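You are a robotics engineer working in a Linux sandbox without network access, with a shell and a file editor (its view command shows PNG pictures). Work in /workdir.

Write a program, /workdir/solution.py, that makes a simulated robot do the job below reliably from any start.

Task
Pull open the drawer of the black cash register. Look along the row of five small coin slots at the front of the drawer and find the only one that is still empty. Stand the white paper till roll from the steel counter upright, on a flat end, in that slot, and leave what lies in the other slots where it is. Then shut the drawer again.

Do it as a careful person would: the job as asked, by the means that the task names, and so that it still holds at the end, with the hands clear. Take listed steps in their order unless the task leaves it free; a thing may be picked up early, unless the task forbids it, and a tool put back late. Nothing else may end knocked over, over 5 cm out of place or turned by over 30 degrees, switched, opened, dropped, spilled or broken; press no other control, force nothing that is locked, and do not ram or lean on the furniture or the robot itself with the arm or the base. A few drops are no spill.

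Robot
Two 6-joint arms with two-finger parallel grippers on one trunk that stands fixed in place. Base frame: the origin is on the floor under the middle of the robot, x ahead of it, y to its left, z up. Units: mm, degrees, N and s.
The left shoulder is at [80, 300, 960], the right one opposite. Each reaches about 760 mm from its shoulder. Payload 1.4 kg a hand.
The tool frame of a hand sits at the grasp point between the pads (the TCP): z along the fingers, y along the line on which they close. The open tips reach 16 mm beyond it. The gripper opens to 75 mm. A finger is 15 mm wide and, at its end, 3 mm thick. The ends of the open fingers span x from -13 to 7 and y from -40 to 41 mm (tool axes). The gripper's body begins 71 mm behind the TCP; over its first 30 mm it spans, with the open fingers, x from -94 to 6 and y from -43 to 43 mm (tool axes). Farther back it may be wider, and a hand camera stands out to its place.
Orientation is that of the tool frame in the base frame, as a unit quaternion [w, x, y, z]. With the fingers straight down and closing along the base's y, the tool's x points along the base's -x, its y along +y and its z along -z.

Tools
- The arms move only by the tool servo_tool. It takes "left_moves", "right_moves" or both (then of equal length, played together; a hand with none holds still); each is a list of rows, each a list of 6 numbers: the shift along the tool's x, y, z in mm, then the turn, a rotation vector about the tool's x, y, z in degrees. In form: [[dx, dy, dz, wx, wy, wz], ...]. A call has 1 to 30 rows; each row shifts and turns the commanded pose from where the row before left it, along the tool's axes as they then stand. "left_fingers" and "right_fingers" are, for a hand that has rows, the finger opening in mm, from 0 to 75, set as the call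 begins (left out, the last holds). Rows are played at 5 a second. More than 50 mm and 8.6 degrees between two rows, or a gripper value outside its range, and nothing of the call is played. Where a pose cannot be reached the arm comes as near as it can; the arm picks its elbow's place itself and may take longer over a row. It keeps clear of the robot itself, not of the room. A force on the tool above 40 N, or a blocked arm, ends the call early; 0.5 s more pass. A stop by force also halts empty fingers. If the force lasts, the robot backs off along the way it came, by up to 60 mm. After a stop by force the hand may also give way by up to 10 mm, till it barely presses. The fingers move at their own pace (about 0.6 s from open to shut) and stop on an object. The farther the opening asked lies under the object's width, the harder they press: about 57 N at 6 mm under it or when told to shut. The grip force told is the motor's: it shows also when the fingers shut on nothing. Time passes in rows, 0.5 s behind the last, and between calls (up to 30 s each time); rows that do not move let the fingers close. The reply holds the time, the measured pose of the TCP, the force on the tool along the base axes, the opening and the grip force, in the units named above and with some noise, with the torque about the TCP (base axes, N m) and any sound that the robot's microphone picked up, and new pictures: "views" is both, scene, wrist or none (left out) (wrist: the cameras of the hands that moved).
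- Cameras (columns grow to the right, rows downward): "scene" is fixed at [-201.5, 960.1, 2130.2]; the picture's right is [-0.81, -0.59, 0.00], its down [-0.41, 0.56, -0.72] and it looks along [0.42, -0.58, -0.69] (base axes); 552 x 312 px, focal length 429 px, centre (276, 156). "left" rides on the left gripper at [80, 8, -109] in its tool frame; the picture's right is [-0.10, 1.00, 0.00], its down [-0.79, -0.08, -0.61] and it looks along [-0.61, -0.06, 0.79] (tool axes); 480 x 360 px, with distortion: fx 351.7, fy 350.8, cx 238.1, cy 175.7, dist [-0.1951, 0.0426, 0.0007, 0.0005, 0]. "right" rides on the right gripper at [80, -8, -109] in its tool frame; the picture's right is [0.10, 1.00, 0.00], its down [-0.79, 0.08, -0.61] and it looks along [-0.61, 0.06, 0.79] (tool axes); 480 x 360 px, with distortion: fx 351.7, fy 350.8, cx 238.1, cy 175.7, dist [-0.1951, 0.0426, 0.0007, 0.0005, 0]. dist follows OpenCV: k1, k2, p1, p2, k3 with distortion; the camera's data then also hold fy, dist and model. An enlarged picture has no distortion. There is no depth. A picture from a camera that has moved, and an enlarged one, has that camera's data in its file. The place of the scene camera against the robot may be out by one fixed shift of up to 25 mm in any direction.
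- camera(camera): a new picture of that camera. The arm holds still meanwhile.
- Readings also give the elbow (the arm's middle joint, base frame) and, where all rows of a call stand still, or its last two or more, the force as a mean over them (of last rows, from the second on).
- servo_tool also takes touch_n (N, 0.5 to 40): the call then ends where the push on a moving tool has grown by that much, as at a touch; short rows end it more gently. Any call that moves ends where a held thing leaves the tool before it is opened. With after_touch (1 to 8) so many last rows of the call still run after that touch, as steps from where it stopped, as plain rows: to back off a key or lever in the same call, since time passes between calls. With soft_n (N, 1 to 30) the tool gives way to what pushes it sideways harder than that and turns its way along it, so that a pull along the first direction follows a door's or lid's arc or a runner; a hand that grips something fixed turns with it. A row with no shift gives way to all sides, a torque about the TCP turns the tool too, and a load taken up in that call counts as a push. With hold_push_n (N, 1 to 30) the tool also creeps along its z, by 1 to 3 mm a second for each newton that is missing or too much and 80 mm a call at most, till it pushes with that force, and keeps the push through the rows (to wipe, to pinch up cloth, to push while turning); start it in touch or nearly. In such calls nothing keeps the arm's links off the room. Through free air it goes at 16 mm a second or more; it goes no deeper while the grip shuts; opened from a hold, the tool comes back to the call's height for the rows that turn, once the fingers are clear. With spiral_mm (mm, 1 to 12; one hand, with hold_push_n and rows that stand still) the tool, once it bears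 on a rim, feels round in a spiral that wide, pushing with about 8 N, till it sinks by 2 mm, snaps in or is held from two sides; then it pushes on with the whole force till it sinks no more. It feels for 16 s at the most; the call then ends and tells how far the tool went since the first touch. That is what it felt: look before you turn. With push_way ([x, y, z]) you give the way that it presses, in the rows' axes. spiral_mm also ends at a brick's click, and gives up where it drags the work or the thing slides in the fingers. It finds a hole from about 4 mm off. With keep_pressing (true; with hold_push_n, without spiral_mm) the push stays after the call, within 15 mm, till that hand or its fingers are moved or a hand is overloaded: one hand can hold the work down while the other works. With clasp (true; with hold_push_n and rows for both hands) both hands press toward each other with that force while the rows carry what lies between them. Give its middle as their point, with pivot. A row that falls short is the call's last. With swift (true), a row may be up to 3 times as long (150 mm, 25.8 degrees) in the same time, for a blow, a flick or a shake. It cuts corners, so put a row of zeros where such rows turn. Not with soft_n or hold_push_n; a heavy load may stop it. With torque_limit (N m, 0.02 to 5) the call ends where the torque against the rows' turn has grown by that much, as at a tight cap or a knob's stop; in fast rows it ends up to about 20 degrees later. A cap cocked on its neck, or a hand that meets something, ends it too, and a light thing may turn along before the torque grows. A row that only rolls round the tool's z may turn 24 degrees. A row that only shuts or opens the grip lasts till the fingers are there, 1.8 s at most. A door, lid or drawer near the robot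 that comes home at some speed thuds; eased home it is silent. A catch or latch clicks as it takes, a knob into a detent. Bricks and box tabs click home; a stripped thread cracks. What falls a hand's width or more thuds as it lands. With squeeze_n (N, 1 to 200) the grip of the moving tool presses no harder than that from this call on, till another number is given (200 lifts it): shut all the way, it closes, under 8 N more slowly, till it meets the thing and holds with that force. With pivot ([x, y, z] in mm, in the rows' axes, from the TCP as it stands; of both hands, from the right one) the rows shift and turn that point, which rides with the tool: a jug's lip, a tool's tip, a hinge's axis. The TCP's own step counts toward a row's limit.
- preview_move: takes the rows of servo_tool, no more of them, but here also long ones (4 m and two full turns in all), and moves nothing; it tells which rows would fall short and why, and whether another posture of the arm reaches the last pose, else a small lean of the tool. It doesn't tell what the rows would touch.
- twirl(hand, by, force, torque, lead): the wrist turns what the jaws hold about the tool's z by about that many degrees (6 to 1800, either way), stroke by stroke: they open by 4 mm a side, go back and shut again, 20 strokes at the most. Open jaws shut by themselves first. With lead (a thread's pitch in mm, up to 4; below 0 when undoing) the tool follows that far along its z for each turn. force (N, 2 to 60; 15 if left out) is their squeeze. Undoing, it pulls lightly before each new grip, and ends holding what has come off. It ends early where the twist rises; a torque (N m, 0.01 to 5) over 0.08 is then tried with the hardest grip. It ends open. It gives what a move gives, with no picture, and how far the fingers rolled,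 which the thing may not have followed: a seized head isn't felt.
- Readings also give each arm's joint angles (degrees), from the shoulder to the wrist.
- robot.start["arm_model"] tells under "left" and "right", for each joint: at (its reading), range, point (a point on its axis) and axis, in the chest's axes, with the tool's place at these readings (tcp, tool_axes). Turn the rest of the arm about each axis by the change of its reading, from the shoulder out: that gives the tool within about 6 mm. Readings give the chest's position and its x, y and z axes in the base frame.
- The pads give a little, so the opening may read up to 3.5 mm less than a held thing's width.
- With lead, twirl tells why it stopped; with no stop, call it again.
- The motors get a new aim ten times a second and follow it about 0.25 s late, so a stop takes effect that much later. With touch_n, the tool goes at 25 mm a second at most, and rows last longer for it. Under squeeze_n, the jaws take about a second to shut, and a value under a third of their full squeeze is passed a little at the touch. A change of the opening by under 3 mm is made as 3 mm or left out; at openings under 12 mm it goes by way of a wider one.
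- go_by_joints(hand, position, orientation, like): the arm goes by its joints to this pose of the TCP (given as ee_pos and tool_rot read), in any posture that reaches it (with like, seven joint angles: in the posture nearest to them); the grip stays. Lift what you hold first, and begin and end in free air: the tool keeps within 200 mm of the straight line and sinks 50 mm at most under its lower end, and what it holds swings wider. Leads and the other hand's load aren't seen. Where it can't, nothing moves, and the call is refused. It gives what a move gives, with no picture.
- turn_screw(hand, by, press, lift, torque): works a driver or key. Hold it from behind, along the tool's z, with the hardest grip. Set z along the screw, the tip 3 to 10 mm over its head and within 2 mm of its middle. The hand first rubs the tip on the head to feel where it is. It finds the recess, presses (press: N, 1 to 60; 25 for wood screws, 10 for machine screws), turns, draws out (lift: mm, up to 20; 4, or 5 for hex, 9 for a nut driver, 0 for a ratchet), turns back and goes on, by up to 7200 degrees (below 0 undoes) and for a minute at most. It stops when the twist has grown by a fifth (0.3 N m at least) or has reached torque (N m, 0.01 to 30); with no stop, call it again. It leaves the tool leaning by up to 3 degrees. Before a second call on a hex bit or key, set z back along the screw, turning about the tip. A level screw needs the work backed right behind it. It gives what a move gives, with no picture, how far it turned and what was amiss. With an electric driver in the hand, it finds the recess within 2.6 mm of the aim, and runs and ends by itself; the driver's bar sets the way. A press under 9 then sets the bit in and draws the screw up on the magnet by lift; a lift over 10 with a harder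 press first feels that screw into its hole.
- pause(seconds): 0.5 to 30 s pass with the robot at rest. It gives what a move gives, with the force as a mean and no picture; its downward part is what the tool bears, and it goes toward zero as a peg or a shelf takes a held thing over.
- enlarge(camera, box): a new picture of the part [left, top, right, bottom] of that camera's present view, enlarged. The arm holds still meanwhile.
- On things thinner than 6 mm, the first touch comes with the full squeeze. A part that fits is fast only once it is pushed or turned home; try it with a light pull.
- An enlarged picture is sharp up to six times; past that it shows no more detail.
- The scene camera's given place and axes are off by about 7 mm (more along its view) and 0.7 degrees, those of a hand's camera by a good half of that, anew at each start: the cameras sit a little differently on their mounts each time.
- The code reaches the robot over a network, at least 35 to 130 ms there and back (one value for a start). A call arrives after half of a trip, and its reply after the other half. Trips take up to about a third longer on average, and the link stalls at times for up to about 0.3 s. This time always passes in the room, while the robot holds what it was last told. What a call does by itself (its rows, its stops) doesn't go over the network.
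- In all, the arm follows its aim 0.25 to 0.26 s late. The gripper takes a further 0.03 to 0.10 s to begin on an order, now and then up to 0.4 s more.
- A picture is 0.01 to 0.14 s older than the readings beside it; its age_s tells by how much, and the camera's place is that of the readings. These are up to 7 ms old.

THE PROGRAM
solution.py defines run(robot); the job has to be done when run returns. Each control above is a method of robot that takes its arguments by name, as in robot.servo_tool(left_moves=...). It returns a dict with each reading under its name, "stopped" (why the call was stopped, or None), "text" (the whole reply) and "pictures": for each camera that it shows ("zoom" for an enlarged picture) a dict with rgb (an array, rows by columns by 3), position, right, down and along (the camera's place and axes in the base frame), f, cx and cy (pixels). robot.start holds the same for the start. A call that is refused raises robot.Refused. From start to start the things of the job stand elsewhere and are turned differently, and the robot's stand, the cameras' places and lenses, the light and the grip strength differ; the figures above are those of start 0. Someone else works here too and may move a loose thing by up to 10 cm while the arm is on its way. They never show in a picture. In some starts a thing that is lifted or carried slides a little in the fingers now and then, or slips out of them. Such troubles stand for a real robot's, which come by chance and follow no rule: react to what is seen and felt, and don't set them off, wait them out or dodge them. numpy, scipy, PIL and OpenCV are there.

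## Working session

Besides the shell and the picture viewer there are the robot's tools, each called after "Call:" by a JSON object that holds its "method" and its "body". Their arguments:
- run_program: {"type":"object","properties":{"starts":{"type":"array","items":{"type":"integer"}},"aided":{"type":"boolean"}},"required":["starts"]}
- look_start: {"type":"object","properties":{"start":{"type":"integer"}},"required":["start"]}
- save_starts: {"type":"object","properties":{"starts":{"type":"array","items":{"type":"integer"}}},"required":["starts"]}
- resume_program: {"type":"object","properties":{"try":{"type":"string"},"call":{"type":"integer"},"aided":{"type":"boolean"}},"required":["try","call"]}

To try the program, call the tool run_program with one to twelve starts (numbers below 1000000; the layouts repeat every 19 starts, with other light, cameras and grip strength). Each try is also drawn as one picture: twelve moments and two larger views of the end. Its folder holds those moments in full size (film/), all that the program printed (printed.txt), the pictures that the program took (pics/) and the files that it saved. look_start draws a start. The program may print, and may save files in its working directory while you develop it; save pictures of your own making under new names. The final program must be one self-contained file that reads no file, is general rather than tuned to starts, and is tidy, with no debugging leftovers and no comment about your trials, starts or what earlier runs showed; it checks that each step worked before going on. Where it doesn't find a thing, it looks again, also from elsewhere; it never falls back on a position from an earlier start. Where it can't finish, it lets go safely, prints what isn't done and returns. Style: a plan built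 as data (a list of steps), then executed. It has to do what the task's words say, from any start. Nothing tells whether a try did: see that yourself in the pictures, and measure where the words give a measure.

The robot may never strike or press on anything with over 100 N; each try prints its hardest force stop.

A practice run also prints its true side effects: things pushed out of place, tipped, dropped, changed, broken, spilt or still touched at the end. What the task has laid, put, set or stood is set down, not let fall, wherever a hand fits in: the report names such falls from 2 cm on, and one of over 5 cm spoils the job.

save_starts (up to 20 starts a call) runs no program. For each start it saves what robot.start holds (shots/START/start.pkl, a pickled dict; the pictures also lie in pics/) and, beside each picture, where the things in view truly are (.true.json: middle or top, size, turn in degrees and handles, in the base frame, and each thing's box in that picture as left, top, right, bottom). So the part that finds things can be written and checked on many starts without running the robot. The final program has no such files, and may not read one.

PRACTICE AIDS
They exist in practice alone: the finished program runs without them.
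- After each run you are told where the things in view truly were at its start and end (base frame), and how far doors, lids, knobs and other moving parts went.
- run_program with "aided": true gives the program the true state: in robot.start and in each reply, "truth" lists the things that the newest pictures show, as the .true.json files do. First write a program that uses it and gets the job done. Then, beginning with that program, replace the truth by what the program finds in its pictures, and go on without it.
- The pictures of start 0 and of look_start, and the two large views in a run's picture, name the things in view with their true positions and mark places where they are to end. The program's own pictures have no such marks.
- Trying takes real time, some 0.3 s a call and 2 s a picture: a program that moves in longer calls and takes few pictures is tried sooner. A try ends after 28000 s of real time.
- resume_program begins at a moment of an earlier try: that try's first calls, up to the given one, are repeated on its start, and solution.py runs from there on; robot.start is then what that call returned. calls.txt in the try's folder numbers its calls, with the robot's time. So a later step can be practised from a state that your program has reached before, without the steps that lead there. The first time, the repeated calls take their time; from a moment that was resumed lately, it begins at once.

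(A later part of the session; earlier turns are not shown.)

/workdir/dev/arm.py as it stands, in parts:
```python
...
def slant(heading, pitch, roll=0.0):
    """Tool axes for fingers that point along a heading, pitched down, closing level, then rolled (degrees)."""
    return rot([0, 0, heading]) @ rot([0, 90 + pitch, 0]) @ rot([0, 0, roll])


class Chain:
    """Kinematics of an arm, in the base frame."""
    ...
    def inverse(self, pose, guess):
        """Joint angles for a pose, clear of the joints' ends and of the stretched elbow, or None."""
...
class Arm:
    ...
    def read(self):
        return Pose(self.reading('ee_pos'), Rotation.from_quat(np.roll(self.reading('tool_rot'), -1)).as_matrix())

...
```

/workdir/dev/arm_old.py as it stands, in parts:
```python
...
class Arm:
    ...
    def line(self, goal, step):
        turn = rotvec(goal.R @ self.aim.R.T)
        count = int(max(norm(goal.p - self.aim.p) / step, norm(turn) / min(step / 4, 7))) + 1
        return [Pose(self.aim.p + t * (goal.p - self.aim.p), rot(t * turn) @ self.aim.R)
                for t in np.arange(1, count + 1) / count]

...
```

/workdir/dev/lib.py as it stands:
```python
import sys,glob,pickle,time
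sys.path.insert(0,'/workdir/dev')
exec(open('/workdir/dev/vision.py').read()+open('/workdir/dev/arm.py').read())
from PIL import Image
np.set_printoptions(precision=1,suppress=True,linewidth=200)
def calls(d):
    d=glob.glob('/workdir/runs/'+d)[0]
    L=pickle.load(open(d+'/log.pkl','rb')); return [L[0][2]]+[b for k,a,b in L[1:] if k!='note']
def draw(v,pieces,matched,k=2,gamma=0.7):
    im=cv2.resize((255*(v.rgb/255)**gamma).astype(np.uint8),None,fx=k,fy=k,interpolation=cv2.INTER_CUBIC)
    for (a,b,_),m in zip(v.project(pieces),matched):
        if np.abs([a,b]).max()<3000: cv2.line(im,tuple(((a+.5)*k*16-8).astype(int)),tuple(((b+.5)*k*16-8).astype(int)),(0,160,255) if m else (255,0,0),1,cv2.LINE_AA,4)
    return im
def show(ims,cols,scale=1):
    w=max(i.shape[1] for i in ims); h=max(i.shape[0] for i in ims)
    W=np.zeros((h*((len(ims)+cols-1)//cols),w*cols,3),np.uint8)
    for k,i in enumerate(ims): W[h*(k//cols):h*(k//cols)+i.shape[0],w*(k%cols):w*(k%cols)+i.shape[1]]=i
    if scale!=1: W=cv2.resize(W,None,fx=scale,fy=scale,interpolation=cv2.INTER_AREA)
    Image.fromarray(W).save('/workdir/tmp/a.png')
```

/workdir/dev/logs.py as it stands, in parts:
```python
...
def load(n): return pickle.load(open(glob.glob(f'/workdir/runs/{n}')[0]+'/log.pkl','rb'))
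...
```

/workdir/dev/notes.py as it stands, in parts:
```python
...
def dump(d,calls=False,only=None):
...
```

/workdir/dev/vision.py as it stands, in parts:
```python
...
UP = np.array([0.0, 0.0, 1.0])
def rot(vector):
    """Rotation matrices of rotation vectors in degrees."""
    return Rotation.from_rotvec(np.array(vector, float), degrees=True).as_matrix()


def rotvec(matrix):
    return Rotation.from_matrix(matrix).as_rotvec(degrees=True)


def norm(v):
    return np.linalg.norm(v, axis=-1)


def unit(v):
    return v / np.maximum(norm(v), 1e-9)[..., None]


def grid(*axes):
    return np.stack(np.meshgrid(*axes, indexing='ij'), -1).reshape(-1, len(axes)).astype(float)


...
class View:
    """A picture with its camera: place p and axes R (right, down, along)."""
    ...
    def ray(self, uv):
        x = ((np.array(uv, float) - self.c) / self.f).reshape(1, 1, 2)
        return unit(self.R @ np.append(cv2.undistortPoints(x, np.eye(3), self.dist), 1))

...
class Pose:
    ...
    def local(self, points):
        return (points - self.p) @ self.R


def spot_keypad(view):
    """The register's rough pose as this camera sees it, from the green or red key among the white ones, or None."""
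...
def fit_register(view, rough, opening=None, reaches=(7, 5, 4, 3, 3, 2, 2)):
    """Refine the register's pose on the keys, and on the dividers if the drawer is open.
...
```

```bash
cd /workdir && cat > dev/front2.py <<'E'
exec(open('/workdir/dev/front.py').read().split("if __name__")[0])
import sys
# left-hand views of the open drawer, if any
for run in ['022_start114','021_start111','022_start116']:
    C=calls(run)
    for n,b in enumerate(C):
        if b.get('pictures'): print(run,n,list(b['pictures']),[ (t['name'][:14],t.get('now')) for t in b.get('truth') or [] if 'drawer' in t['name']])
    break
print([t for t in C[-3].get('truth') or []] or [b['truth'] for b in C if b.get('truth')][-1])
E
python3 dev/front2.py; ls runs/022_start114 runs/022_start114/film
```

```text
022_start114 0 ['scene', 'right', 'left'] [('cash register ', 0.0)]
022_start114 5 ['right'] [('cash register ', 0.0)]
022_start114 6 ['zoom'] [('cash register ', 0.0)]
022_start114 8 ['right'] [('cash register ', 0.0)]
022_start114 9 ['zoom'] [('cash register ', 0.0)]
022_start114 21 ['right'] [('cash register ', 288.0)]
022_start114 22 ['left'] [('cash register ', 288.0)]
022_start114 25 ['left'] [('cash register ', 288.0)]
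022_start114 27 ['left'] [('cash register ', 288.0)]
022_start114 29 ['left'] [('cash register ', 288.0)]
022_start114 34 ['right'] [('cash register ', 288.0)]
022_start114 35 ['zoom'] [('cash register ', 288.0)]
022_start114 37 ['right'] [('cash register ', 288.0)]
022_start114 38 ['zoom'] [('cash register ', 288.0)]
022_start114 40 ['right'] [('cash register ', 288.0)]
022_start114 41 ['zoom'] [('cash register ', 288.0)]
022_start114 48 ['right'] [('cash register ', 287.6)]
022_start114 49 ['zoom'] [('cash register ', 287.6)]
[{'name': 'cash register cash drawer', 'centre': [875.0, -50.0, 936.0], 'handles': [[706.0, -50.0, 956.0]], 'moves': 'slides', 'axis': [-1.0, 0.0, 0.0], 'now': 0.0, 'shut_open': [0.0, 300.0]}, {'name': 'till roll', 'centre': [788.0, 13.0, 948.0], 'size': [50.0, 50.0, 50.0], 'yaw': 112.0, 'tilt': 0, 'foot_top_z': [923.0, 973.0]}, {'name': 'second cash register coin slot', 'top': [792.0, 12.0, 923.0], 'size': [54.0, 80.0], 'yaw': -90.0}, {'name': 'beer token', 'centre': [775.0, -112.0, 926.0], 'size': [42.0, 42.0, 7.0], 'yaw': 0.0, 'tilt': 0, 'foot_top_z': [923.0, 930.0]}, {'name': 'beer token', 'centre': [775.0, -50.0, 926.0], 'size': [42.0, 42.0, 7.0], 'yaw': 0.0, 'tilt': 0, 'foot_top_z': [923.0, 930.0]}, {'name': 'beer token', 'centre': [775.0, -175.0, 926.0], 'size': [42.0, 42.0, 7.0], 'yaw': 0.0, 'tilt': 0, 'foot_top_z': [923.0, 930.0]}, {'name': 'cash register cash key', 'centre': [827.0, -169.0, 1054.0], 'handles': [[827.0, -169.0, 1055.0]], 'moves': 'slides', 'axis': [0.3, 0.0, -0.95], 'now': -0.0, 'shut_open': [0.0, 2.0]}, {'name': 'beer token', 'centre': [775.0, 75.0, 926.0], 'size': [42.0, 42.0, 7.0], 'yaw': 0.0, 'tilt': 0, 'foot_top_z': [923.0, 930.0]}, {'name': 'cash register one key', 'centre': [850.0, -25.0, 1061.0], 'handles': [[849.0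, -25.0, 1063.0]], 'moves': 'slides', 'axis': [0.3, 0.0, -0.95], 'now': -0.0, 'shut_open': [0.0, 2.0]}, {'name': 'cash register five key', 'centre': [873.0, -49.0, 1068.0], 'handles': [[872.0, -49.0, 1070.0]], 'moves': 'slides', 'axis': [0.3, 0.0, -0.95], 'now': -0.0, 'shut_open': [0.0, 2.0]}, {'name': 'cash register void key', 'centre': [896.0, -169.0, 1076.0], 'handles': [[895.0, -169.0, 1077.0]], 'moves': 'slides', 'axis': [0.3, 0.0, -0.95], 'now': -0.0, 'shut_open': [0.0, 2.0]}]
runs/022_start114:
calls.txt
film
film.png
log.pkl
pics
printed.txt
solution.py

runs/022_start114/film:
00_0s.png
01_15s.png
02_27s.png
03_32s.png
04_46s.png
05_60s.png
06_72s.png
07_87s.png
08_99s.png
09_109s.png
10_124s.png
11_134s.png
```

```bash
cd /workdir && cat > dev/front3.py <<'E'
exec(open('/workdir/dev/front.py').read().split("if __name__")[0])
C=calls('022_start114')
ims=[]
for n,c in ((21,'right'),(22,'left'),(8,'right'),(40,'right')):
    v=View(C[n]['pictures'][c]); ims.append(draw(v,np.zeros((0,3,3)),[],2,0.5))
show(ims,2,0.8)
E
python3 dev/front3.py
```

```text
(no output)
```

View /workdir/tmp/a.png

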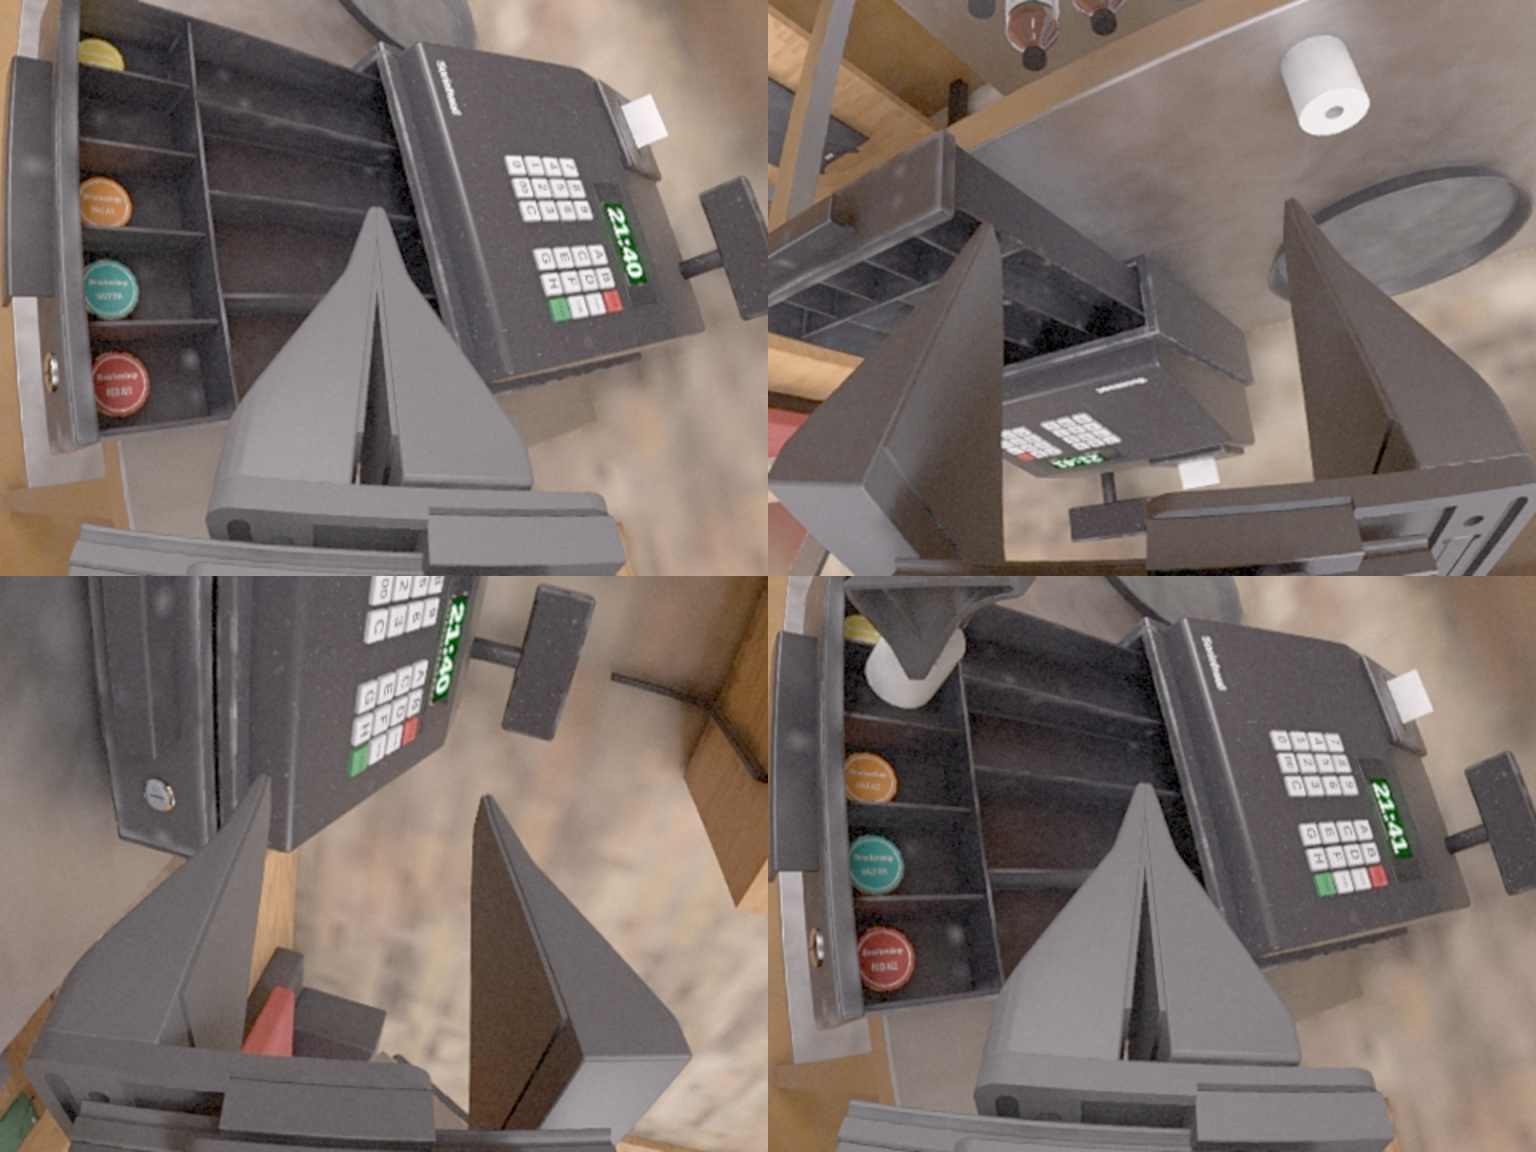

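```bash
cd /workdir && cat > dev/front3.py <<'E'
exec(open('/workdir/dev/front.py').read().split("if __name__")[0])
C=calls('022_start114')
v=View(C[21]['pictures']['right']); seen=fit_register(v,spot_keypad(v))[0]; seen,o,k,dv=fit_register(v,seen,288,(10,8,5,3,3,2)); print(o,k,dv)
D=Pose(seen([-o,0,0]),seen.R); v.p=D.local(v.p); v.R=D.R.T@v.R
w=View(C[22]['pictures']['left'])
s=Pose([706,-50,900],np.eye(3))
D=Pose(s([-288,0,0]),s.R); w.p=D.local(w.p); w.R=D.R.T@w.R
pickle.dump((v.__dict__,w.__dict__),open('tmp/vw.pkl','wb'))
def crop(v,box,k=8):
    im=(255*(v.rgb/255)**0.5).astype(np.uint8)[box[1]:box[3],box[0]:box[2]]
    im=cv2.resize(im,None,fx=k,fy=k,interpolation=cv2.INTER_CUBIC)
    for x in range(0,box[2]-box[0],10): cv2.putText(im,str(x+box[0]),(x*k,10),0,0.4,(255,255,0)); cv2.line(im,(x*k+k//2,12),(x*k+k//2,20),(255,255,0))
    for y in range(0,box[3]-box[1],10): cv2.putText(im,str(y+box[1]),(0,y*k+8),0,0.4,(255,255,0)); cv2.line(im,(25,y*k+k//2),(35,y*k+k//2),(255,255,0))
    return im
show([crop(v,(10,220,100,300)),crop(w,(80,70,170,150)),crop(w,(200,145,290,225))],3,0.8)
print(v.p,w.p)
E
python3 dev/front3.py
```

```text
288.1587168380484 0.9270833333333334 1.0
[ -47.  -182.   387.2] [-205.6  392.   287.4]
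```

View /workdir/tmp/a.png

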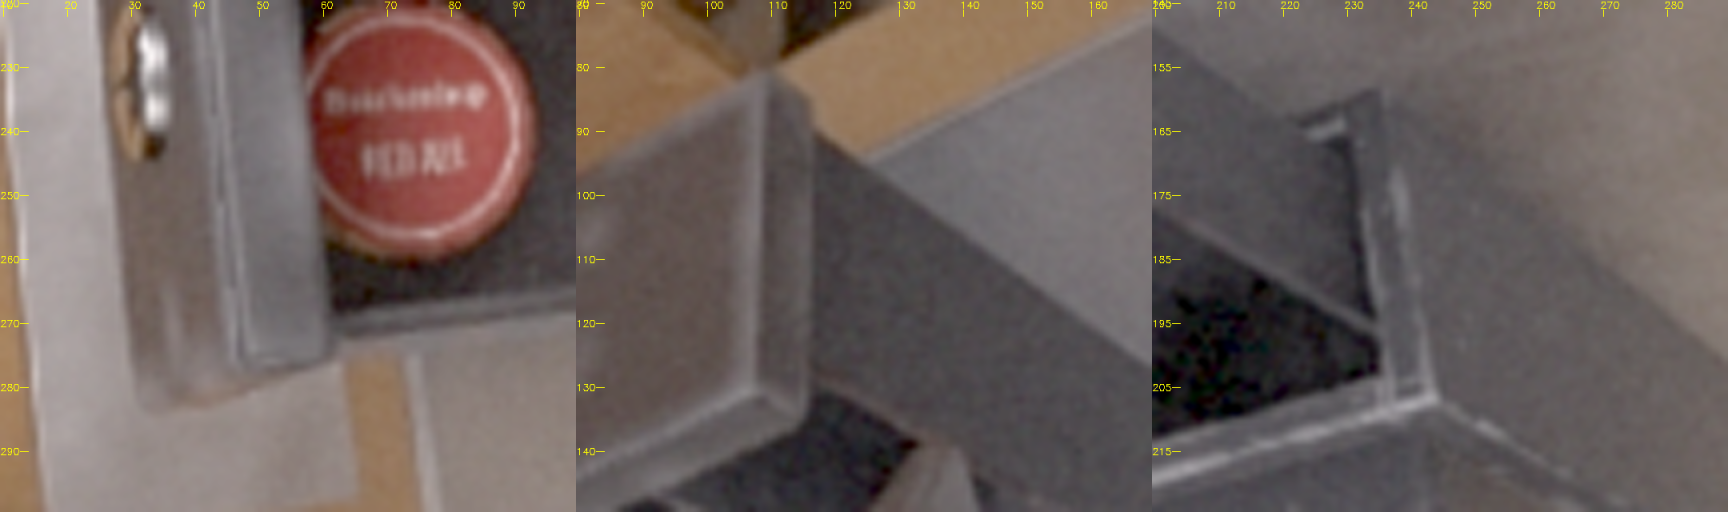

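```bash
cd /workdir && cat > dev/front4.py <<'E'
exec(open('/workdir/dev/lib.py').read())
a,b=pickle.load(open('tmp/vw.pkl','rb')); v=View.__new__(View); v.__dict__=a; w=View.__new__(View); w.__dict__=b
def onz(v,uv,z): r=v.ray(uv); return v.p+r*(z-v.p[2])/r[2]
def ony(v,uv,y): r=v.ray(uv); return v.p+r*(y-v.p[1])/r[1]
# correct left view by keys
s=Pose([288,0,0],np.eye(3)); seen,_,k,_=fit_register(w,spot_keypad(w) or s); print(k,seen.p,rotvec(seen.R))
for z in (66,70,74,78,82,86,90): print(z,'inner',onz(v,(61,275.5),z),'outer',onz(v,(45.5,276.5),z))
print('wall',onz(v,(62,270.5),65), 'bottom outer',[onz(v,(31,283),z) for z in (5,10,15)])
for y in (157,162,166,170): print(y,'walltop',ony(w,(117,128),y),'wallbot',ony(w,(117,90),y),'top in',ony(w,(116,135),y),'top out',ony(w,(108,131),y),'bot out',ony(w,(109,80),y))
E
python3 dev/front4.py
```

```text
0.2857142857142857 [293.9   3.2  -6.3] [-1.1 -1.5 -1. ]
66 inner [  42.4 -162.1   66. ] outer [  28.9 -161.3   66. ]
70 inner [  41.3 -162.3   70. ] outer [  27.9 -161.5   70. ]
74 inner [  40.2 -162.6   74. ] outer [  27.  -161.8   74. ]
78 inner [  39.1 -162.8   78. ] outer [  26.  -162.1   78. ]
82 inner [  37.9 -163.1   82. ] outer [  25.1 -162.3   82. ]
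86 inner [  36.8 -163.3   86. ] outer [  24.2 -162.6   86. ]
90 inner [  35.7 -163.6   90. ] outer [  23.2 -162.8   90. ]
wall [  44.1 -157.8   65. ] bottom outer [array([  28.1, -162. ,    5. ]), array([  27.1, -162.3,   10. ]), array([  26.1, -162.5,   15. ])]
157 walltop [ 43. 157.  76.] wallbot [ 42.  157.   24.1] top in [ 41.5 157.   85.6] top out [ 29.3 157.   86. ] bot out [ 28.4 157.   17.7]
162 walltop [ 37.7 162.   80.5] wallbot [ 36.8 162.   29.7] top in [ 36.3 162.   89.9] top out [ 24.3 162.   90.3] bot out [ 23.4 162.   23.4]
166 walltop [ 33.5 166.   84.1] wallbot [ 32.6 166.   34.2] top in [ 32.1 166.   93.3] top out [ 20.3 166.   93.7] bot out [ 19.4 166.   28. ]
170 walltop [ 29.3 170.   87.7] wallbot [ 28.3 170.   38.7] top in [ 27.9 170.   96.7] top out [ 16.3 170.   97.1] bot out [ 15.4 170.   32.6]
```

```bash
cd /workdir && cat > dev/clear.py <<'E'
exec(open('/workdir/dev/lib.py').read())
def height(x,y,slot):
    h=np.zeros_like(x); Y=y+slot
    ins=(np.abs(Y)<158)&(x>39); h[ins]=23
    for d in (-93.6,-31.2,31.2,93.6): h[(np.abs(Y-d)<1.3)&(x>39)&(x<133)]=58.7
    h[(np.abs(np.abs(Y)-156.5)<1.7)&(x>39)]=65
    h[(np.abs(x-132.4)<1.3)&(np.abs(Y)<158)]=65.5
    h[(x>26)&(x<39.5)&(np.abs(Y)<162)]=79
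    h[(x>-1)&(x<=26)&(np.abs(Y)<87)]=70
    return h
def handpts(w,hull=False):
    z=np.arange(-71,16.1,0.7); t=np.interp(z,[-71,-46,16],[8,20.7,2]) if hull else np.interp(z,[-71,-46,-18,-10,11,16],[8,20.7,9,6.1,2.55,2])
    P=[np.c_[np.full(len(z),6.6),sg*(w/2+s*t),z] for sg in(1,-1) for s in np.linspace(0,1,12)]
    P.append(grid([6],np.arange(-43,44,2),np.arange(-101,-70,2)))
    c=grid(*[np.arange(-13,14,2)]*3); c=c[np.abs(c).max(1)>12]
    P.append(np.array([80,8,-109])+c@rot([0,-37.7,0]).T)
    return np.concatenate(P)
def lowest(h,p,short,x,slot,w=50,hull=False,dy=0):
    R=slant(h,p); P=handpts(w,hull)@R.T+np.r_[np.array([x,dy])-short*unit(R[:2,2]),0]
    need=height(P[:,0],P[:,1],slot)-P[:,2]; return need.max()
if __name__=='__main__':
  for hull in (False,True):
   for slot in (62.4,-62.4):
    print('hull',hull,'slot',slot)
    for p in (30,37,44,52,60):
        print(p,end=': ')
        for h in (0,-20,-35,-50,-65,-80,-90):
            b=min((max(lowest(h,p,s,x+dx,slot,50,hull,dy) for dx,dy in((0,0),(2,1),(-2,-1)))-s*np.tan(np.radians(p))*0,s,x) for s in (0,6) for x in (78,86,94,102))
            print('%4d:%3.0f(s%d,x%3d)'%(h,*b),end=' ')
        print()
E
python3 dev/clear.py
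```

```text
hull False slot 62.4
30:    0: 66(s0,x 78)  -20: 66(s6,x 94)  -35: 62(s0,x102)  -50: 65(s6,x102)  -65: 63(s6,x102)  -80: 53(s0,x 94)  -90: 61(s0,x 94) 
37:    0: 65(s0,x 78)  -20: 64(s0,x 86)  -35: 61(s0,x 94)  -50: 62(s6,x102)  -65: 58(s6,x102)  -80: 49(s0,x 94)  -90: 58(s0,x 94) 
44:    0: 65(s0,x 78)  -20: 64(s0,x 86)  -35: 60(s0,x 94)  -50: 57(s0,x 94)  -65: 56(s0,x 94)  -80: 46(s0,x 94)  -90: 53(s0,x 86) 
52:    0: 65(s0,x 78)  -20: 64(s0,x 78)  -35: 60(s0,x 86)  -50: 54(s0,x 94)  -65: 49(s0,x102)  -80: 43(s0,x 94)  -90: 49(s0,x 86) 
60:    0: 64(s0,x 78)  -20: 64(s0,x 78)  -35: 59(s0,x 86)  -50: 52(s0,x 94)  -65: 45(s0,x 94)  -80: 42(s0,x 94)  -90: 44(s0,x 86) 
hull False slot -62.4
30:    0: 66(s0,x 78)  -20: 66(s6,x 94)  -35: 73(s6,x 86)  -50: 99(s6,x 78)  -65:108(s0,x 78)  -80: 53(s0,x 94)  -90: 61(s0,x 94) 
37:    0: 65(s0,x 78)  -20: 64(s0,x 86)  -35: 70(s6,x 86)  -50: 81(s6,x 78)  -65: 90(s0,x 78)  -80: 49(s0,x 94)  -90: 58(s0,x 94) 
44:    0: 65(s0,x 78)  -20: 64(s0,x 86)  -35: 66(s6,x 86)  -50: 66(s0,x 86)  -65: 75(s6,x102)  -80: 46(s0,x 94)  -90: 53(s0,x 86) 
52:    0: 65(s0,x 78)  -20: 64(s0,x 78)  -35: 60(s0,x 86)  -50: 58(s0,x 94)  -65: 55(s0,x102)  -80: 43(s0,x 94)  -90: 49(s0,x 86) 
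60:    0: 64(s0,x 78)  -20: 64(s0,x 78)  -35: 59(s0,x 86)  -50: 52(s0,x 94)  -65: 45(s0,x 94)  -80: 42(s0,x 94)  -90: 44(s0,x 86) 
hull True slot 62.4
30:    0: 69(s0,x 78)  -20: 68(s6,x 94)  -35: 64(s0,x102)  -50: 65(s6,x102)  -65: 63(s6,x102)  -80: 56(s0,x 94)  -90: 64(s0,x 86) 
37:    0: 70(s0,x 78)  -20: 66(s0,x 86)  -35: 63(s0,x 94)  -50: 63(s6,x102)  -65: 59(s6,x102)  -80: 54(s0,x 94)  -90: 59(s0,x 86) 
44:    0: 70(s0,x 78)  -20: 67(s0,x 78)  -35: 63(s0,x 94)  -50: 58(s0,x 94)  -65: 57(s0,x 94)  -80: 52(s0,x 94)  -90: 54(s0,x 86) 
52:    0: 70(s0,x 78)  -20: 67(s0,x 78)  -35: 63(s0,x 86)  -50: 57(s0,x 94)  -65: 50(s0,x102)  -80: 48(s6,x 94)  -90: 50(s0,x 86) 
60:    0: 70(s0,x 78)  -20: 67(s0,x 78)  -35: 62(s0,x 78)  -50: 56(s0,x 94)  -65: 47(s0,x 94)  -80: 45(s6,x 94)  -90: 46(s0,x 86) 
hull True slot -62.4
30:    0: 69(s0,x 78)  -20: 68(s6,x 94)  -35: 74(s6,x 86)  -50: 99(s6,x 78)  -65:108(s0,x 78)  -80: 56(s0,x 94)  -90: 64(s0,x 86) 
37:    0: 70(s0,x 78)  -20: 66(s0,x 86)  -35: 71(s6,x 86)  -50: 81(s6,x 78)  -65: 90(s0,x 78)  -80: 54(s0,x 94)  -90: 59(s0,x 86) 
44:    0: 70(s0,x 78)  -20: 67(s0,x 78)  -35: 66(s0,x 86)  -50: 67(s0,x 86)  -65: 75(s6,x102)  -80: 52(s0,x 94)  -90: 54(s0,x 86) 
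52:    0: 70(s0,x 78)  -20: 67(s0,x 78)  -35: 63(s0,x 86)  -50: 58(s0,x 94)  -65: 55(s0,x102)  -80: 48(s6,x 94)  -90: 50(s0,x 86) 
60:    0: 70(s0,x 78)  -20: 67(s0,x 78)  -35: 62(s0,x 78)  -50: 56(s0,x 94)  -65: 47(s0,x 94)  -80: 45(s6,x 94)  -90: 46(s0,x 86) 
```

```bash
cd /workdir && cat > dev/reach2.py <<'E'
exec(open('/workdir/dev/lib.py').read())
import json
st=pickle.load(open('shots/0/start.pkl','rb')); ch=Chain(st,'left'); print(ch.range, ch.at)
L=pickle.load(open('tmp/layouts.pkl','rb'))
for d in sorted(glob.glob('runs/02[12]*')):
    C=calls(d[5:]); s=int(d.split('start')[1])%19
    n={t['name'] for b in C for t in b.get('truth') or [] if 'slot' in t['name']}; print(s,n,end='; ')
print()
for x in (656,706,756):
  for y in (-50,-100,-150):
    seat=np.array([x-288+94,y+62.4,957.])
    o=[]
    for h in (-20,-35,-50,-65,-80):
        best=0
        for p in range(25,80,3):
            ok=True
            for up in (0,60):
                q=ch.inverse(Pose(seat+up*UP,slant(h,p)),ch.at); ok&=q is not None and q[2]>40
            if ok: best=p
        o.append(best)
    print(x,y,o)
for s in L:
    r=np.array(L[s]['roll']); h=np.clip(np.degrees(np.arctan2(r[1]-300,r[0]-80)),-35,35)
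    best=0
    for p in range(25,80,2):
        q=ch.inverse(Pose(r+[0,0,20],slant(h,p)),ch.at)
        if q is not None and q[2]>40: best=p
    print(s,r,L[s]['handle'][:2],best)
E
python3 dev/reach2.py
```

```text
[[-148.  173.]
 [ -88.  118.]
 [   2.  175.]
 [ -88.   88.]
 [   2.  178.]
 [-118.  118.]] [ 0.3 26.7 93.3 59.8 90.2 -0.3]
5 {'second cash register coin slot'}; 6 {'second cash register coin slot'}; 7 {'second cash register coin slot'}; 8 {'second cash register coin slot'}; 9 {'second cash register coin slot'}; 10 {'second cash register coin slot'}; 11 {'second cash register coin slot'}; 12 {'second cash register coin slot'}; 13 {'second cash register coin slot'}; 14 {'second cash register coin slot'}; 15 {'second cash register coin slot'}; 16 {'second cash register coin slot'}; 15 {'second cash register coin slot'}; 0 {'second cash register coin slot'}; 1 {'second cash register coin slot'}; 2 {'second cash register coin slot'}; 3 {'second cash register coin slot'}; 4 {'second cash register coin slot'}; 18 {'second cash register coin slot'}; 8 {'second cash register coin slot'}; 
656 -50 [61, 64, 61, 61, 55]
656 -100 [55, 55, 55, 55, 49]
656 -150 [46, 49, 49, 49, 43]
706 -50 [55, 55, 52, 49, 43]
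706 -100 [46, 49, 49, 46, 37]
706 -150 [40, 43, 43, 40, 34]
756 -50 [46, 46, 43, 40, 28]
756 -100 [40, 40, 40, 34, 25]
756 -150 [31, 34, 34, 28, 0]
0 [551. 361. 925.] [706.0, -50.0] 73
1 [611. 147. 925.] [656.0, -100.0] 55
2 [518. 290. 925.] [706.0, -100.0] 79
3 [666. 126. 925.] [706.0, -150.0] 43
4 [642. 190. 925.] [756.0, -50.0] 51
5 [526. 261. 925.] [656.0, -100.0] 79
6 [601. 195. 925.] [706.0, -100.0] 61
7 [622. 305. 925.] [706.0, -100.0] 57
8 [572. 174. 925.] [706.0, -150.0] 65
9 [616. 215. 925.] [706.0, -100.0] 57
10 [556. 355. 925.] [656.0, -50.0] 71
11 [554. 225. 925.] [706.0, -100.0] 71
12 [467. 249. 925.] [656.0, -50.0] 79
13 [478. 211. 925.] [656.0, -150.0] 79
14 [569. 320. 925.] [706.0, -100.0] 69
15 [631. 282. 925.] [706.0, -100.0] 55
16 [640. 258. 925.] [706.0, -100.0] 53
17 [569. 252. 925.] [756.0, -100.0] 69
18 [605. 196. 925.] [706.0, -100.0] 59
```

```bash
cd /workdir && cat dev/trials.py dev/diag1.py; python3 - <<'E'
import pickle,glob,numpy as np,collections
np.set_printoptions(precision=0,suppress=True,linewidth=200)
for d in sorted(glob.glob('/workdir/runs/02[345]*')):
    try: L=pickle.load(open(d+'/log.pkl','rb'))
    except Exception as e: print(d,'x'); continue
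    r=collections.defaultdict(str)
    for k,a,b in L:
        if k=='note' and a=='trial':
            if b['res']=='ok':
                dr=b.get('drift'); s=norm=0 if dr is None else np.linalg.norm(dr[:3]); r[str(b['cfg'])]+= '.' if s<2.5 and (dr is None or abs(dr[3])<3) else '[%.0f,%.0f|%.0f]'%(dr[0],dr[2],dr[3])
            else: r[str(b['cfg'])]+='X' if 'slip' in b['res'] else '?'
    print(d[14:],dict(r))
E
```

```text
exec(open('/workdir/dev/lib.py').read())
for d in sorted(glob.glob('/workdir/runs/'+sys.argv[1])):
    L=pickle.load(open(d+'/log.pkl','rb')); print(d[14:]); R={}
    for k,a,b in L:
        if k=='note' and a=='trial': R.setdefault(b['cfg'],[]).append("w%.0f(%.0f,%.0f|%.0f)"%(b['w'],*b['drift'][[0,2,3]]) if b['res']=='ok' else '['+b['res'][4:22]+']')
    for c,v in R.items(): print('  ',c,' '.join(v))

GRASP = np.array([0, 0, ROLL_HALF - 20])
def _tour(self, attempt):
    seat = self.seat
    base = np.array([(self.roll[0] + min(self.roll[0], seat[0])) / 2, self.roll[1], seat[2] + 77])
    self.left.look()
    for p in (base, base + [0, 80, 0], base + [-30, 150, 0], base + [0, 80, 0], base, base + [0, 100, 0], base + [0, 0, -40], base):
        self.carry(p, np.inf, 20)
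        self.left.look()
    self.put_back(); self.withdraw()
PLAN = PLAN[:7] + [Step('tour', _tour, 3, Job.find_roll)]
023_start103 {}
023_start117 {}
023_start132 {}
024_start103 {'(3, 2, 200)': '...X', '(12, 6, 200)': '[2,-2|-1][1,4|-1][-6,0|-16][4,2|-2]', '(3, 2, 20)': '..[1,5|-2][2,5|-2]', '(12, 6, 20)': '.[2,2|2].[3,2|6]'}
024_start104 {'(3, 2, 200)': '..XX', '(12, 6, 200)': '.X[2,1|6].', '(3, 2, 20)': 'X[0,-0|6].X', '(12, 6, 20)': '.[2,-3|10]X[2,0|10]'}
024_start106 {'(3, 2, 200)': 'X.X[1,-3|11]', '(12, 6, 200)': '.X..', '(3, 2, 20)': '.[-1,-1|5]X.', '(12, 6, 20)': '[2,-5|12].[3,1|7].'}
024_start109 {'(3, 2, 200)': '....', '(12, 6, 200)': '....', '(3, 2, 20)': '....', '(12, 6, 20)': '....'}
024_start117 {'(3, 2, 200)': '..[1,-1|17]?', '(12, 6, 200)': '??[-0,2|12]?', '(3, 2, 20)': '..??', '(12, 6, 20)': '????'}
024_start132 {'(3, 2, 200)': '.[0,-3|10].[0,-2|11]', '(12, 6, 200)': '.[4,4|8]..', '(3, 2, 20)': 'XX[1,-2|13].', '(12, 6, 20)': '...[5,3|6]'}
025_start100 {'(3, 2, 200)': '[-1,7|-9][2,-3|13]XX.X.[0,0|3]', '(12, 6, 200)': '[2,-2|-0].[2,-2|7]..[3,0|9][1,-1|7].', '(22, 2, 200)': '[3,-8|15].[3,2|6][1,1|8][2,-1|7][2,-0|7]..'}
025_start102 {'(3, 2, 200)': '........', '(12, 6, 200)': '........', '(22, 2, 200)': '........'}
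025_start104 {'(3, 2, 200)': '.[2,-1|11][2,-1|9][2,-1|9].XX.', '(12, 6, 200)': 'X.X[4,9|-3][3,3|4][4,4|-2]..', '(22, 2, 200)': '.[3,0|9]..[1,3|0][-1,-3|-13]..'}
025_start106 {'(3, 2, 200)': '[2,-2|11]'}
025_start110 {'(3, 2, 200)': '........', '(12, 6, 200)': '...[0,-2|4]...[0,-2|4]', '(22, 2, 200)': '........'}
025_start111 {'(3, 2, 200)': 'X', '(12, 6, 200)': '.', '(22, 2, 200)': '[3,-2|2]'}
025_start114 {'(3, 2, 200)': '...XX...', '(12, 6, 200)': '.[0,3|-4][0,2|-3].X[1,4|-3]X[1,-1|8]', '(22, 2, 200)': '...[1,6|-0].[1,5|-1].[1,3|0]'}
025_start116 {'(3, 2, 200)': '[1,-5|3]', '(12, 6, 200)': 'X', '(22, 2, 200)': '.'}
```

```bash
cd /workdir && python3 - <<'E'
import pickle,glob,numpy as np,collections
np.set_printoptions(precision=1,suppress=True,linewidth=200)
for d in sorted(glob.glob('/workdir/runs/02[25]*')):
    try: L=pickle.load(open(d+'/log.pkl','rb'))
    except Exception as e: continue
    B=[b for k,a,b in L if k=='note' and a=='between']
    if d[14:17]=='025': B=B[2::3]
    if not B: continue
    print(d[14:],len(B),'d',np.array([b['r'][0]-b['exp'] for b in B]).mean(0),np.array([b['r'][0]-b['exp'] for b in B]).std(0),'ax',np.array([b['r'][1][:2]*57.3 for b in B]).mean(0),'outl %.2f con %.2f'%(min(b['r'][2] for b in B),min(b['r'][4] for b in B)))
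E
cat runs/022_start117/printed.txt | tail -30; grep -il "fell\|fall" runs/*/*.txt | head
```

```text
022_start1003 1 d [ 0.4 -1.4  0.8] [0. 0. 0.] ax [0.3 0. ] outl 1.00 con 0.34
022_start114 1 d [-0.2  2.4 -0.2] [0. 0. 0.] ax [-0.2  0.1] outl 1.00 con 0.34
022_start115 1 d [0.9 1.6 0. ] [0. 0. 0.] ax [ 5.8 -1.2] outl 0.59 con 0.43
022_start116 1 d [-0.1  0.6  0.5] [0. 0. 0.] ax [0.  0.2] outl 0.97 con 0.42
022_start117 2 d [-0.   1.6  1.8] [1.1 0.2 0.8] ax [-2.2  1.7] outl 0.53 con 0.29
022_start118 1 d [0.9 2.4 0.6] [0. 0. 0.] ax [0.2 0. ] outl 0.97 con 0.39
022_start132 2 d [0.4 1.  0.1] [0.3 1.3 0.1] ax [-0.1  0. ] outl 0.91 con 0.42
022_start388 1 d [ 0.  -0.1  0.6] [0. 0. 0.] ax [ 0.2 -0.2] outl 1.00 con 0.45
025_start100 8 d [ 0.3  1.6 -0.2] [0.3 0.7 0.3] ax [0.9 0.1] outl 0.53 con 0.06
025_start102 8 d [-1.9  0.   2.1] [0.7 0.4 0.7] ax [-2.9  1.2] outl 0.50 con 0.11
025_start104 8 d [-0.3  0.5  0.7] [0.4 1.3 0.3] ax [-1.4 -0. ] outl 0.47 con 0.07
025_start110 8 d [-0.2 -1.6  0.3] [0.6 0.7 0.4] ax [-1.   0.3] outl 0.59 con 0.10
025_start111 1 d [-1.1  2.5  1.5] [0. 0. 0.] ax [-2.7 -0.6] outl 0.59 con 0.11
025_start114 8 d [-0.9  1.4  1. ] [0.4 0.8 0.4] ax [-1.7  0.6] outl 0.59 con 0.14
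025_start116 1 d [-0.9 -0.9  1.1] [0. 0. 0.] ax [-1.6  0.4] outl 0.72 con 0.21
bring the roll over the slot: the roll slipped out of the fingers
bring the roll over the slot: the roll slipped out of the fingers
find the roll: the roll lies
find the roll: the roll lies
Not done: find the roll; pick up the roll; bring the roll over the slot; lower the roll into the slot; leave the roll standing; shut the drawer
runs/005_start9/printed.txt
```

```bash
cd /workdir && cat > dev/v9.py <<'E'
exec(open('/workdir/dev/lib.py').read())
ims=[]
for run in ('025_start100','025_start114'):
    L=pickle.load(open('runs/'+run+'/log.pkl','rb')); pics=[]; cur=[]
    for k,a,b in L:
        if k=='note' and a=='trial':
            if b['cfg'][0]==22: pics=cur; break
            cur=[]
        elif k not in('note','start') and 'left' in (b.get('pictures') or {}): cur.append(b['pictures']['left'])
    ims+=[p['rgb'] for p in pics[-4:]]
show(ims,4,0.8)
E
python3 dev/v9.py
```

```text
(no output)
```

View /workdir/tmp/a.png

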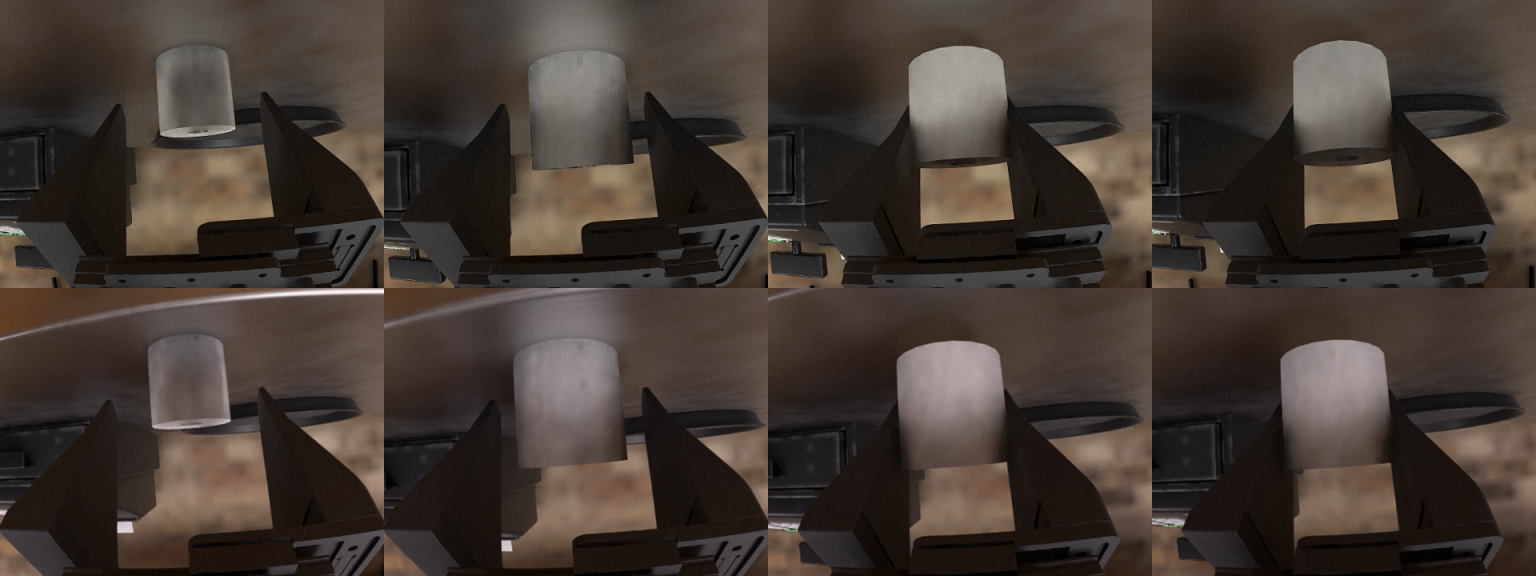

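```bash
cd /workdir && python3 - <<'E'
import pickle,glob,numpy as np,collections
np.set_printoptions(precision=1,suppress=True,linewidth=200)
Ls=pickle.load(open('tmp/layouts.pkl','rb')); n=0; names=collections.Counter()
for d in sorted(glob.glob('/workdir/runs/0*')):
    try: L=pickle.load(open(d+'/log.pkl','rb'))
    except Exception as e: continue
    s=int(d.split('start')[1]); seq=[]
    for k,a,b in L:
        if k=='note': continue
        if a.get('left_fingers')==0: break
        for t in b.get('truth') or []:
            names[t['name']]+=1
            if 'roll' in t['name']: seq.append((b['time_s'],t['centre']))
    if seq:
        n+=1; dd=[(t,np.array(c)-Ls[s%19]['roll']) for t,c in seq]
        m=[x for x in dd if np.abs(x[1]).max()>2]
        if m: print(d[14:],m[0],dd[-1])
print(n,names)
E
cat runs/005_start9/printed.txt | grep -i "fell\|fall"
```

```text
{'stopped': None, 'text': 'right hand would fall short: row 2 (row 2: joint 2 at its end (1 is at the shoulder); short by 21.0 mm and 0.0 degrees; no clear posture reaches the last pose from here; it does with the tool turned by [0.0, -30.0, 0.0] degrees about the base axes)', 'right hand would fall short': 'row 2 (row 2: joint 2 at its end (1 is at the shoulder); short by 21.0 mm and 0.0 degrees; no clear posture reaches the last pose from here; it does with the tool turned by [0.0, -30.0, 0.0] degrees about the base axes)', 'truth': [{'name': 'cash register cash drawer', 'centre': [875.0, -100.0, 936.0], 'handles': [[706.0, -100.0, 956.0]], 'moves': 'slides', 'axis': [-1.0, 0.0, 0.0], 'now': 0.0, 'shut_open': [0.0, 300.0]}, {'name': 'till roll', 'centre': [616.0, 215.0, 925.0], 'size': [50.0, 50.0, 50.0], 'yaw': 44.0, 'tilt': 0, 'foot_top_z': [900.0, 950.0]}], 'pictures': {}}Traceback (most recent call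 last):
  File "<stdin>", line 8, in <module>
ValueError: too many values to unpack (expected 3)
```

```bash
cd /workdir && python3 - <<'E'
import pickle,glob,numpy as np,collections
np.set_printoptions(precision=1,suppress=True,linewidth=200)
Ls=pickle.load(open('tmp/layouts.pkl','rb')); n=0; names=collections.Counter()
for d in sorted(glob.glob('/workdir/runs/0*')):
    try: L=pickle.load(open(d+'/log.pkl','rb'))
    except Exception as e: continue
    s=int(d.split('start')[1]); seq=[]
    if len(L[0])!=3: continue
    for k,a,b in L:
        if k=='note': continue
        if a.get('left_fingers')==0: break
        for t in b.get('truth') or []:
            names[t['name']]+=1
            if 'roll' in t['name']: seq.append((b['time_s'],t['centre']))
    if seq:
        n+=1; dd=[(t,np.array(c)-Ls[s%19]['roll']) for t,c in seq]
        m=[x for x in dd if np.abs(x[1]).max()>2]
        if m: print(d[14:],m[0],dd[-1])
print(n,names)
E
```

```text
Traceback (most recent call last):
  File "<stdin>", line 14, in <module>
KeyError: 'time_s'
```

```bash
cd /workdir && python3 - <<'E'
import pickle,glob,numpy as np,collections
np.set_printoptions(precision=1,suppress=True,linewidth=200)
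Ls=pickle.load(open('tmp/layouts.pkl','rb')); n=0; names=collections.Counter()
for d in sorted(glob.glob('/workdir/runs/0*')):
    try: L=pickle.load(open(d+'/log.pkl','rb'))
    except Exception as e: continue
    s=int(d.split('start')[1]); seq=[]
    if len(L[0])!=3: continue
    for k,a,b in L:
        if k=='note': continue
        if a.get('left_fingers')==0: break
        for t in b.get('truth') or []:
            names[t['name']]+=1
            if 'roll' in t['name']: seq.append((b.get('time_s'),t['centre']))
    if seq:
        n+=1; dd=[(t,np.array(c)-Ls[s%19]['roll']) for t,c in seq]
        m=[x for x in dd if np.abs(x[1]).max()>2]
        if m: print(d[14:],m[0],dd[-1])
print(n,names)
E
```

```text
63 Counter({'beer token': 1785, 'cash register cash drawer': 1618, 'till roll': 1618, 'cash register cash key': 1345, 'cash register one key': 857, 'second cash register coin slot': 663, 'cash register five key': 598, 'cash register void key': 546, 'round tray': 305})
```

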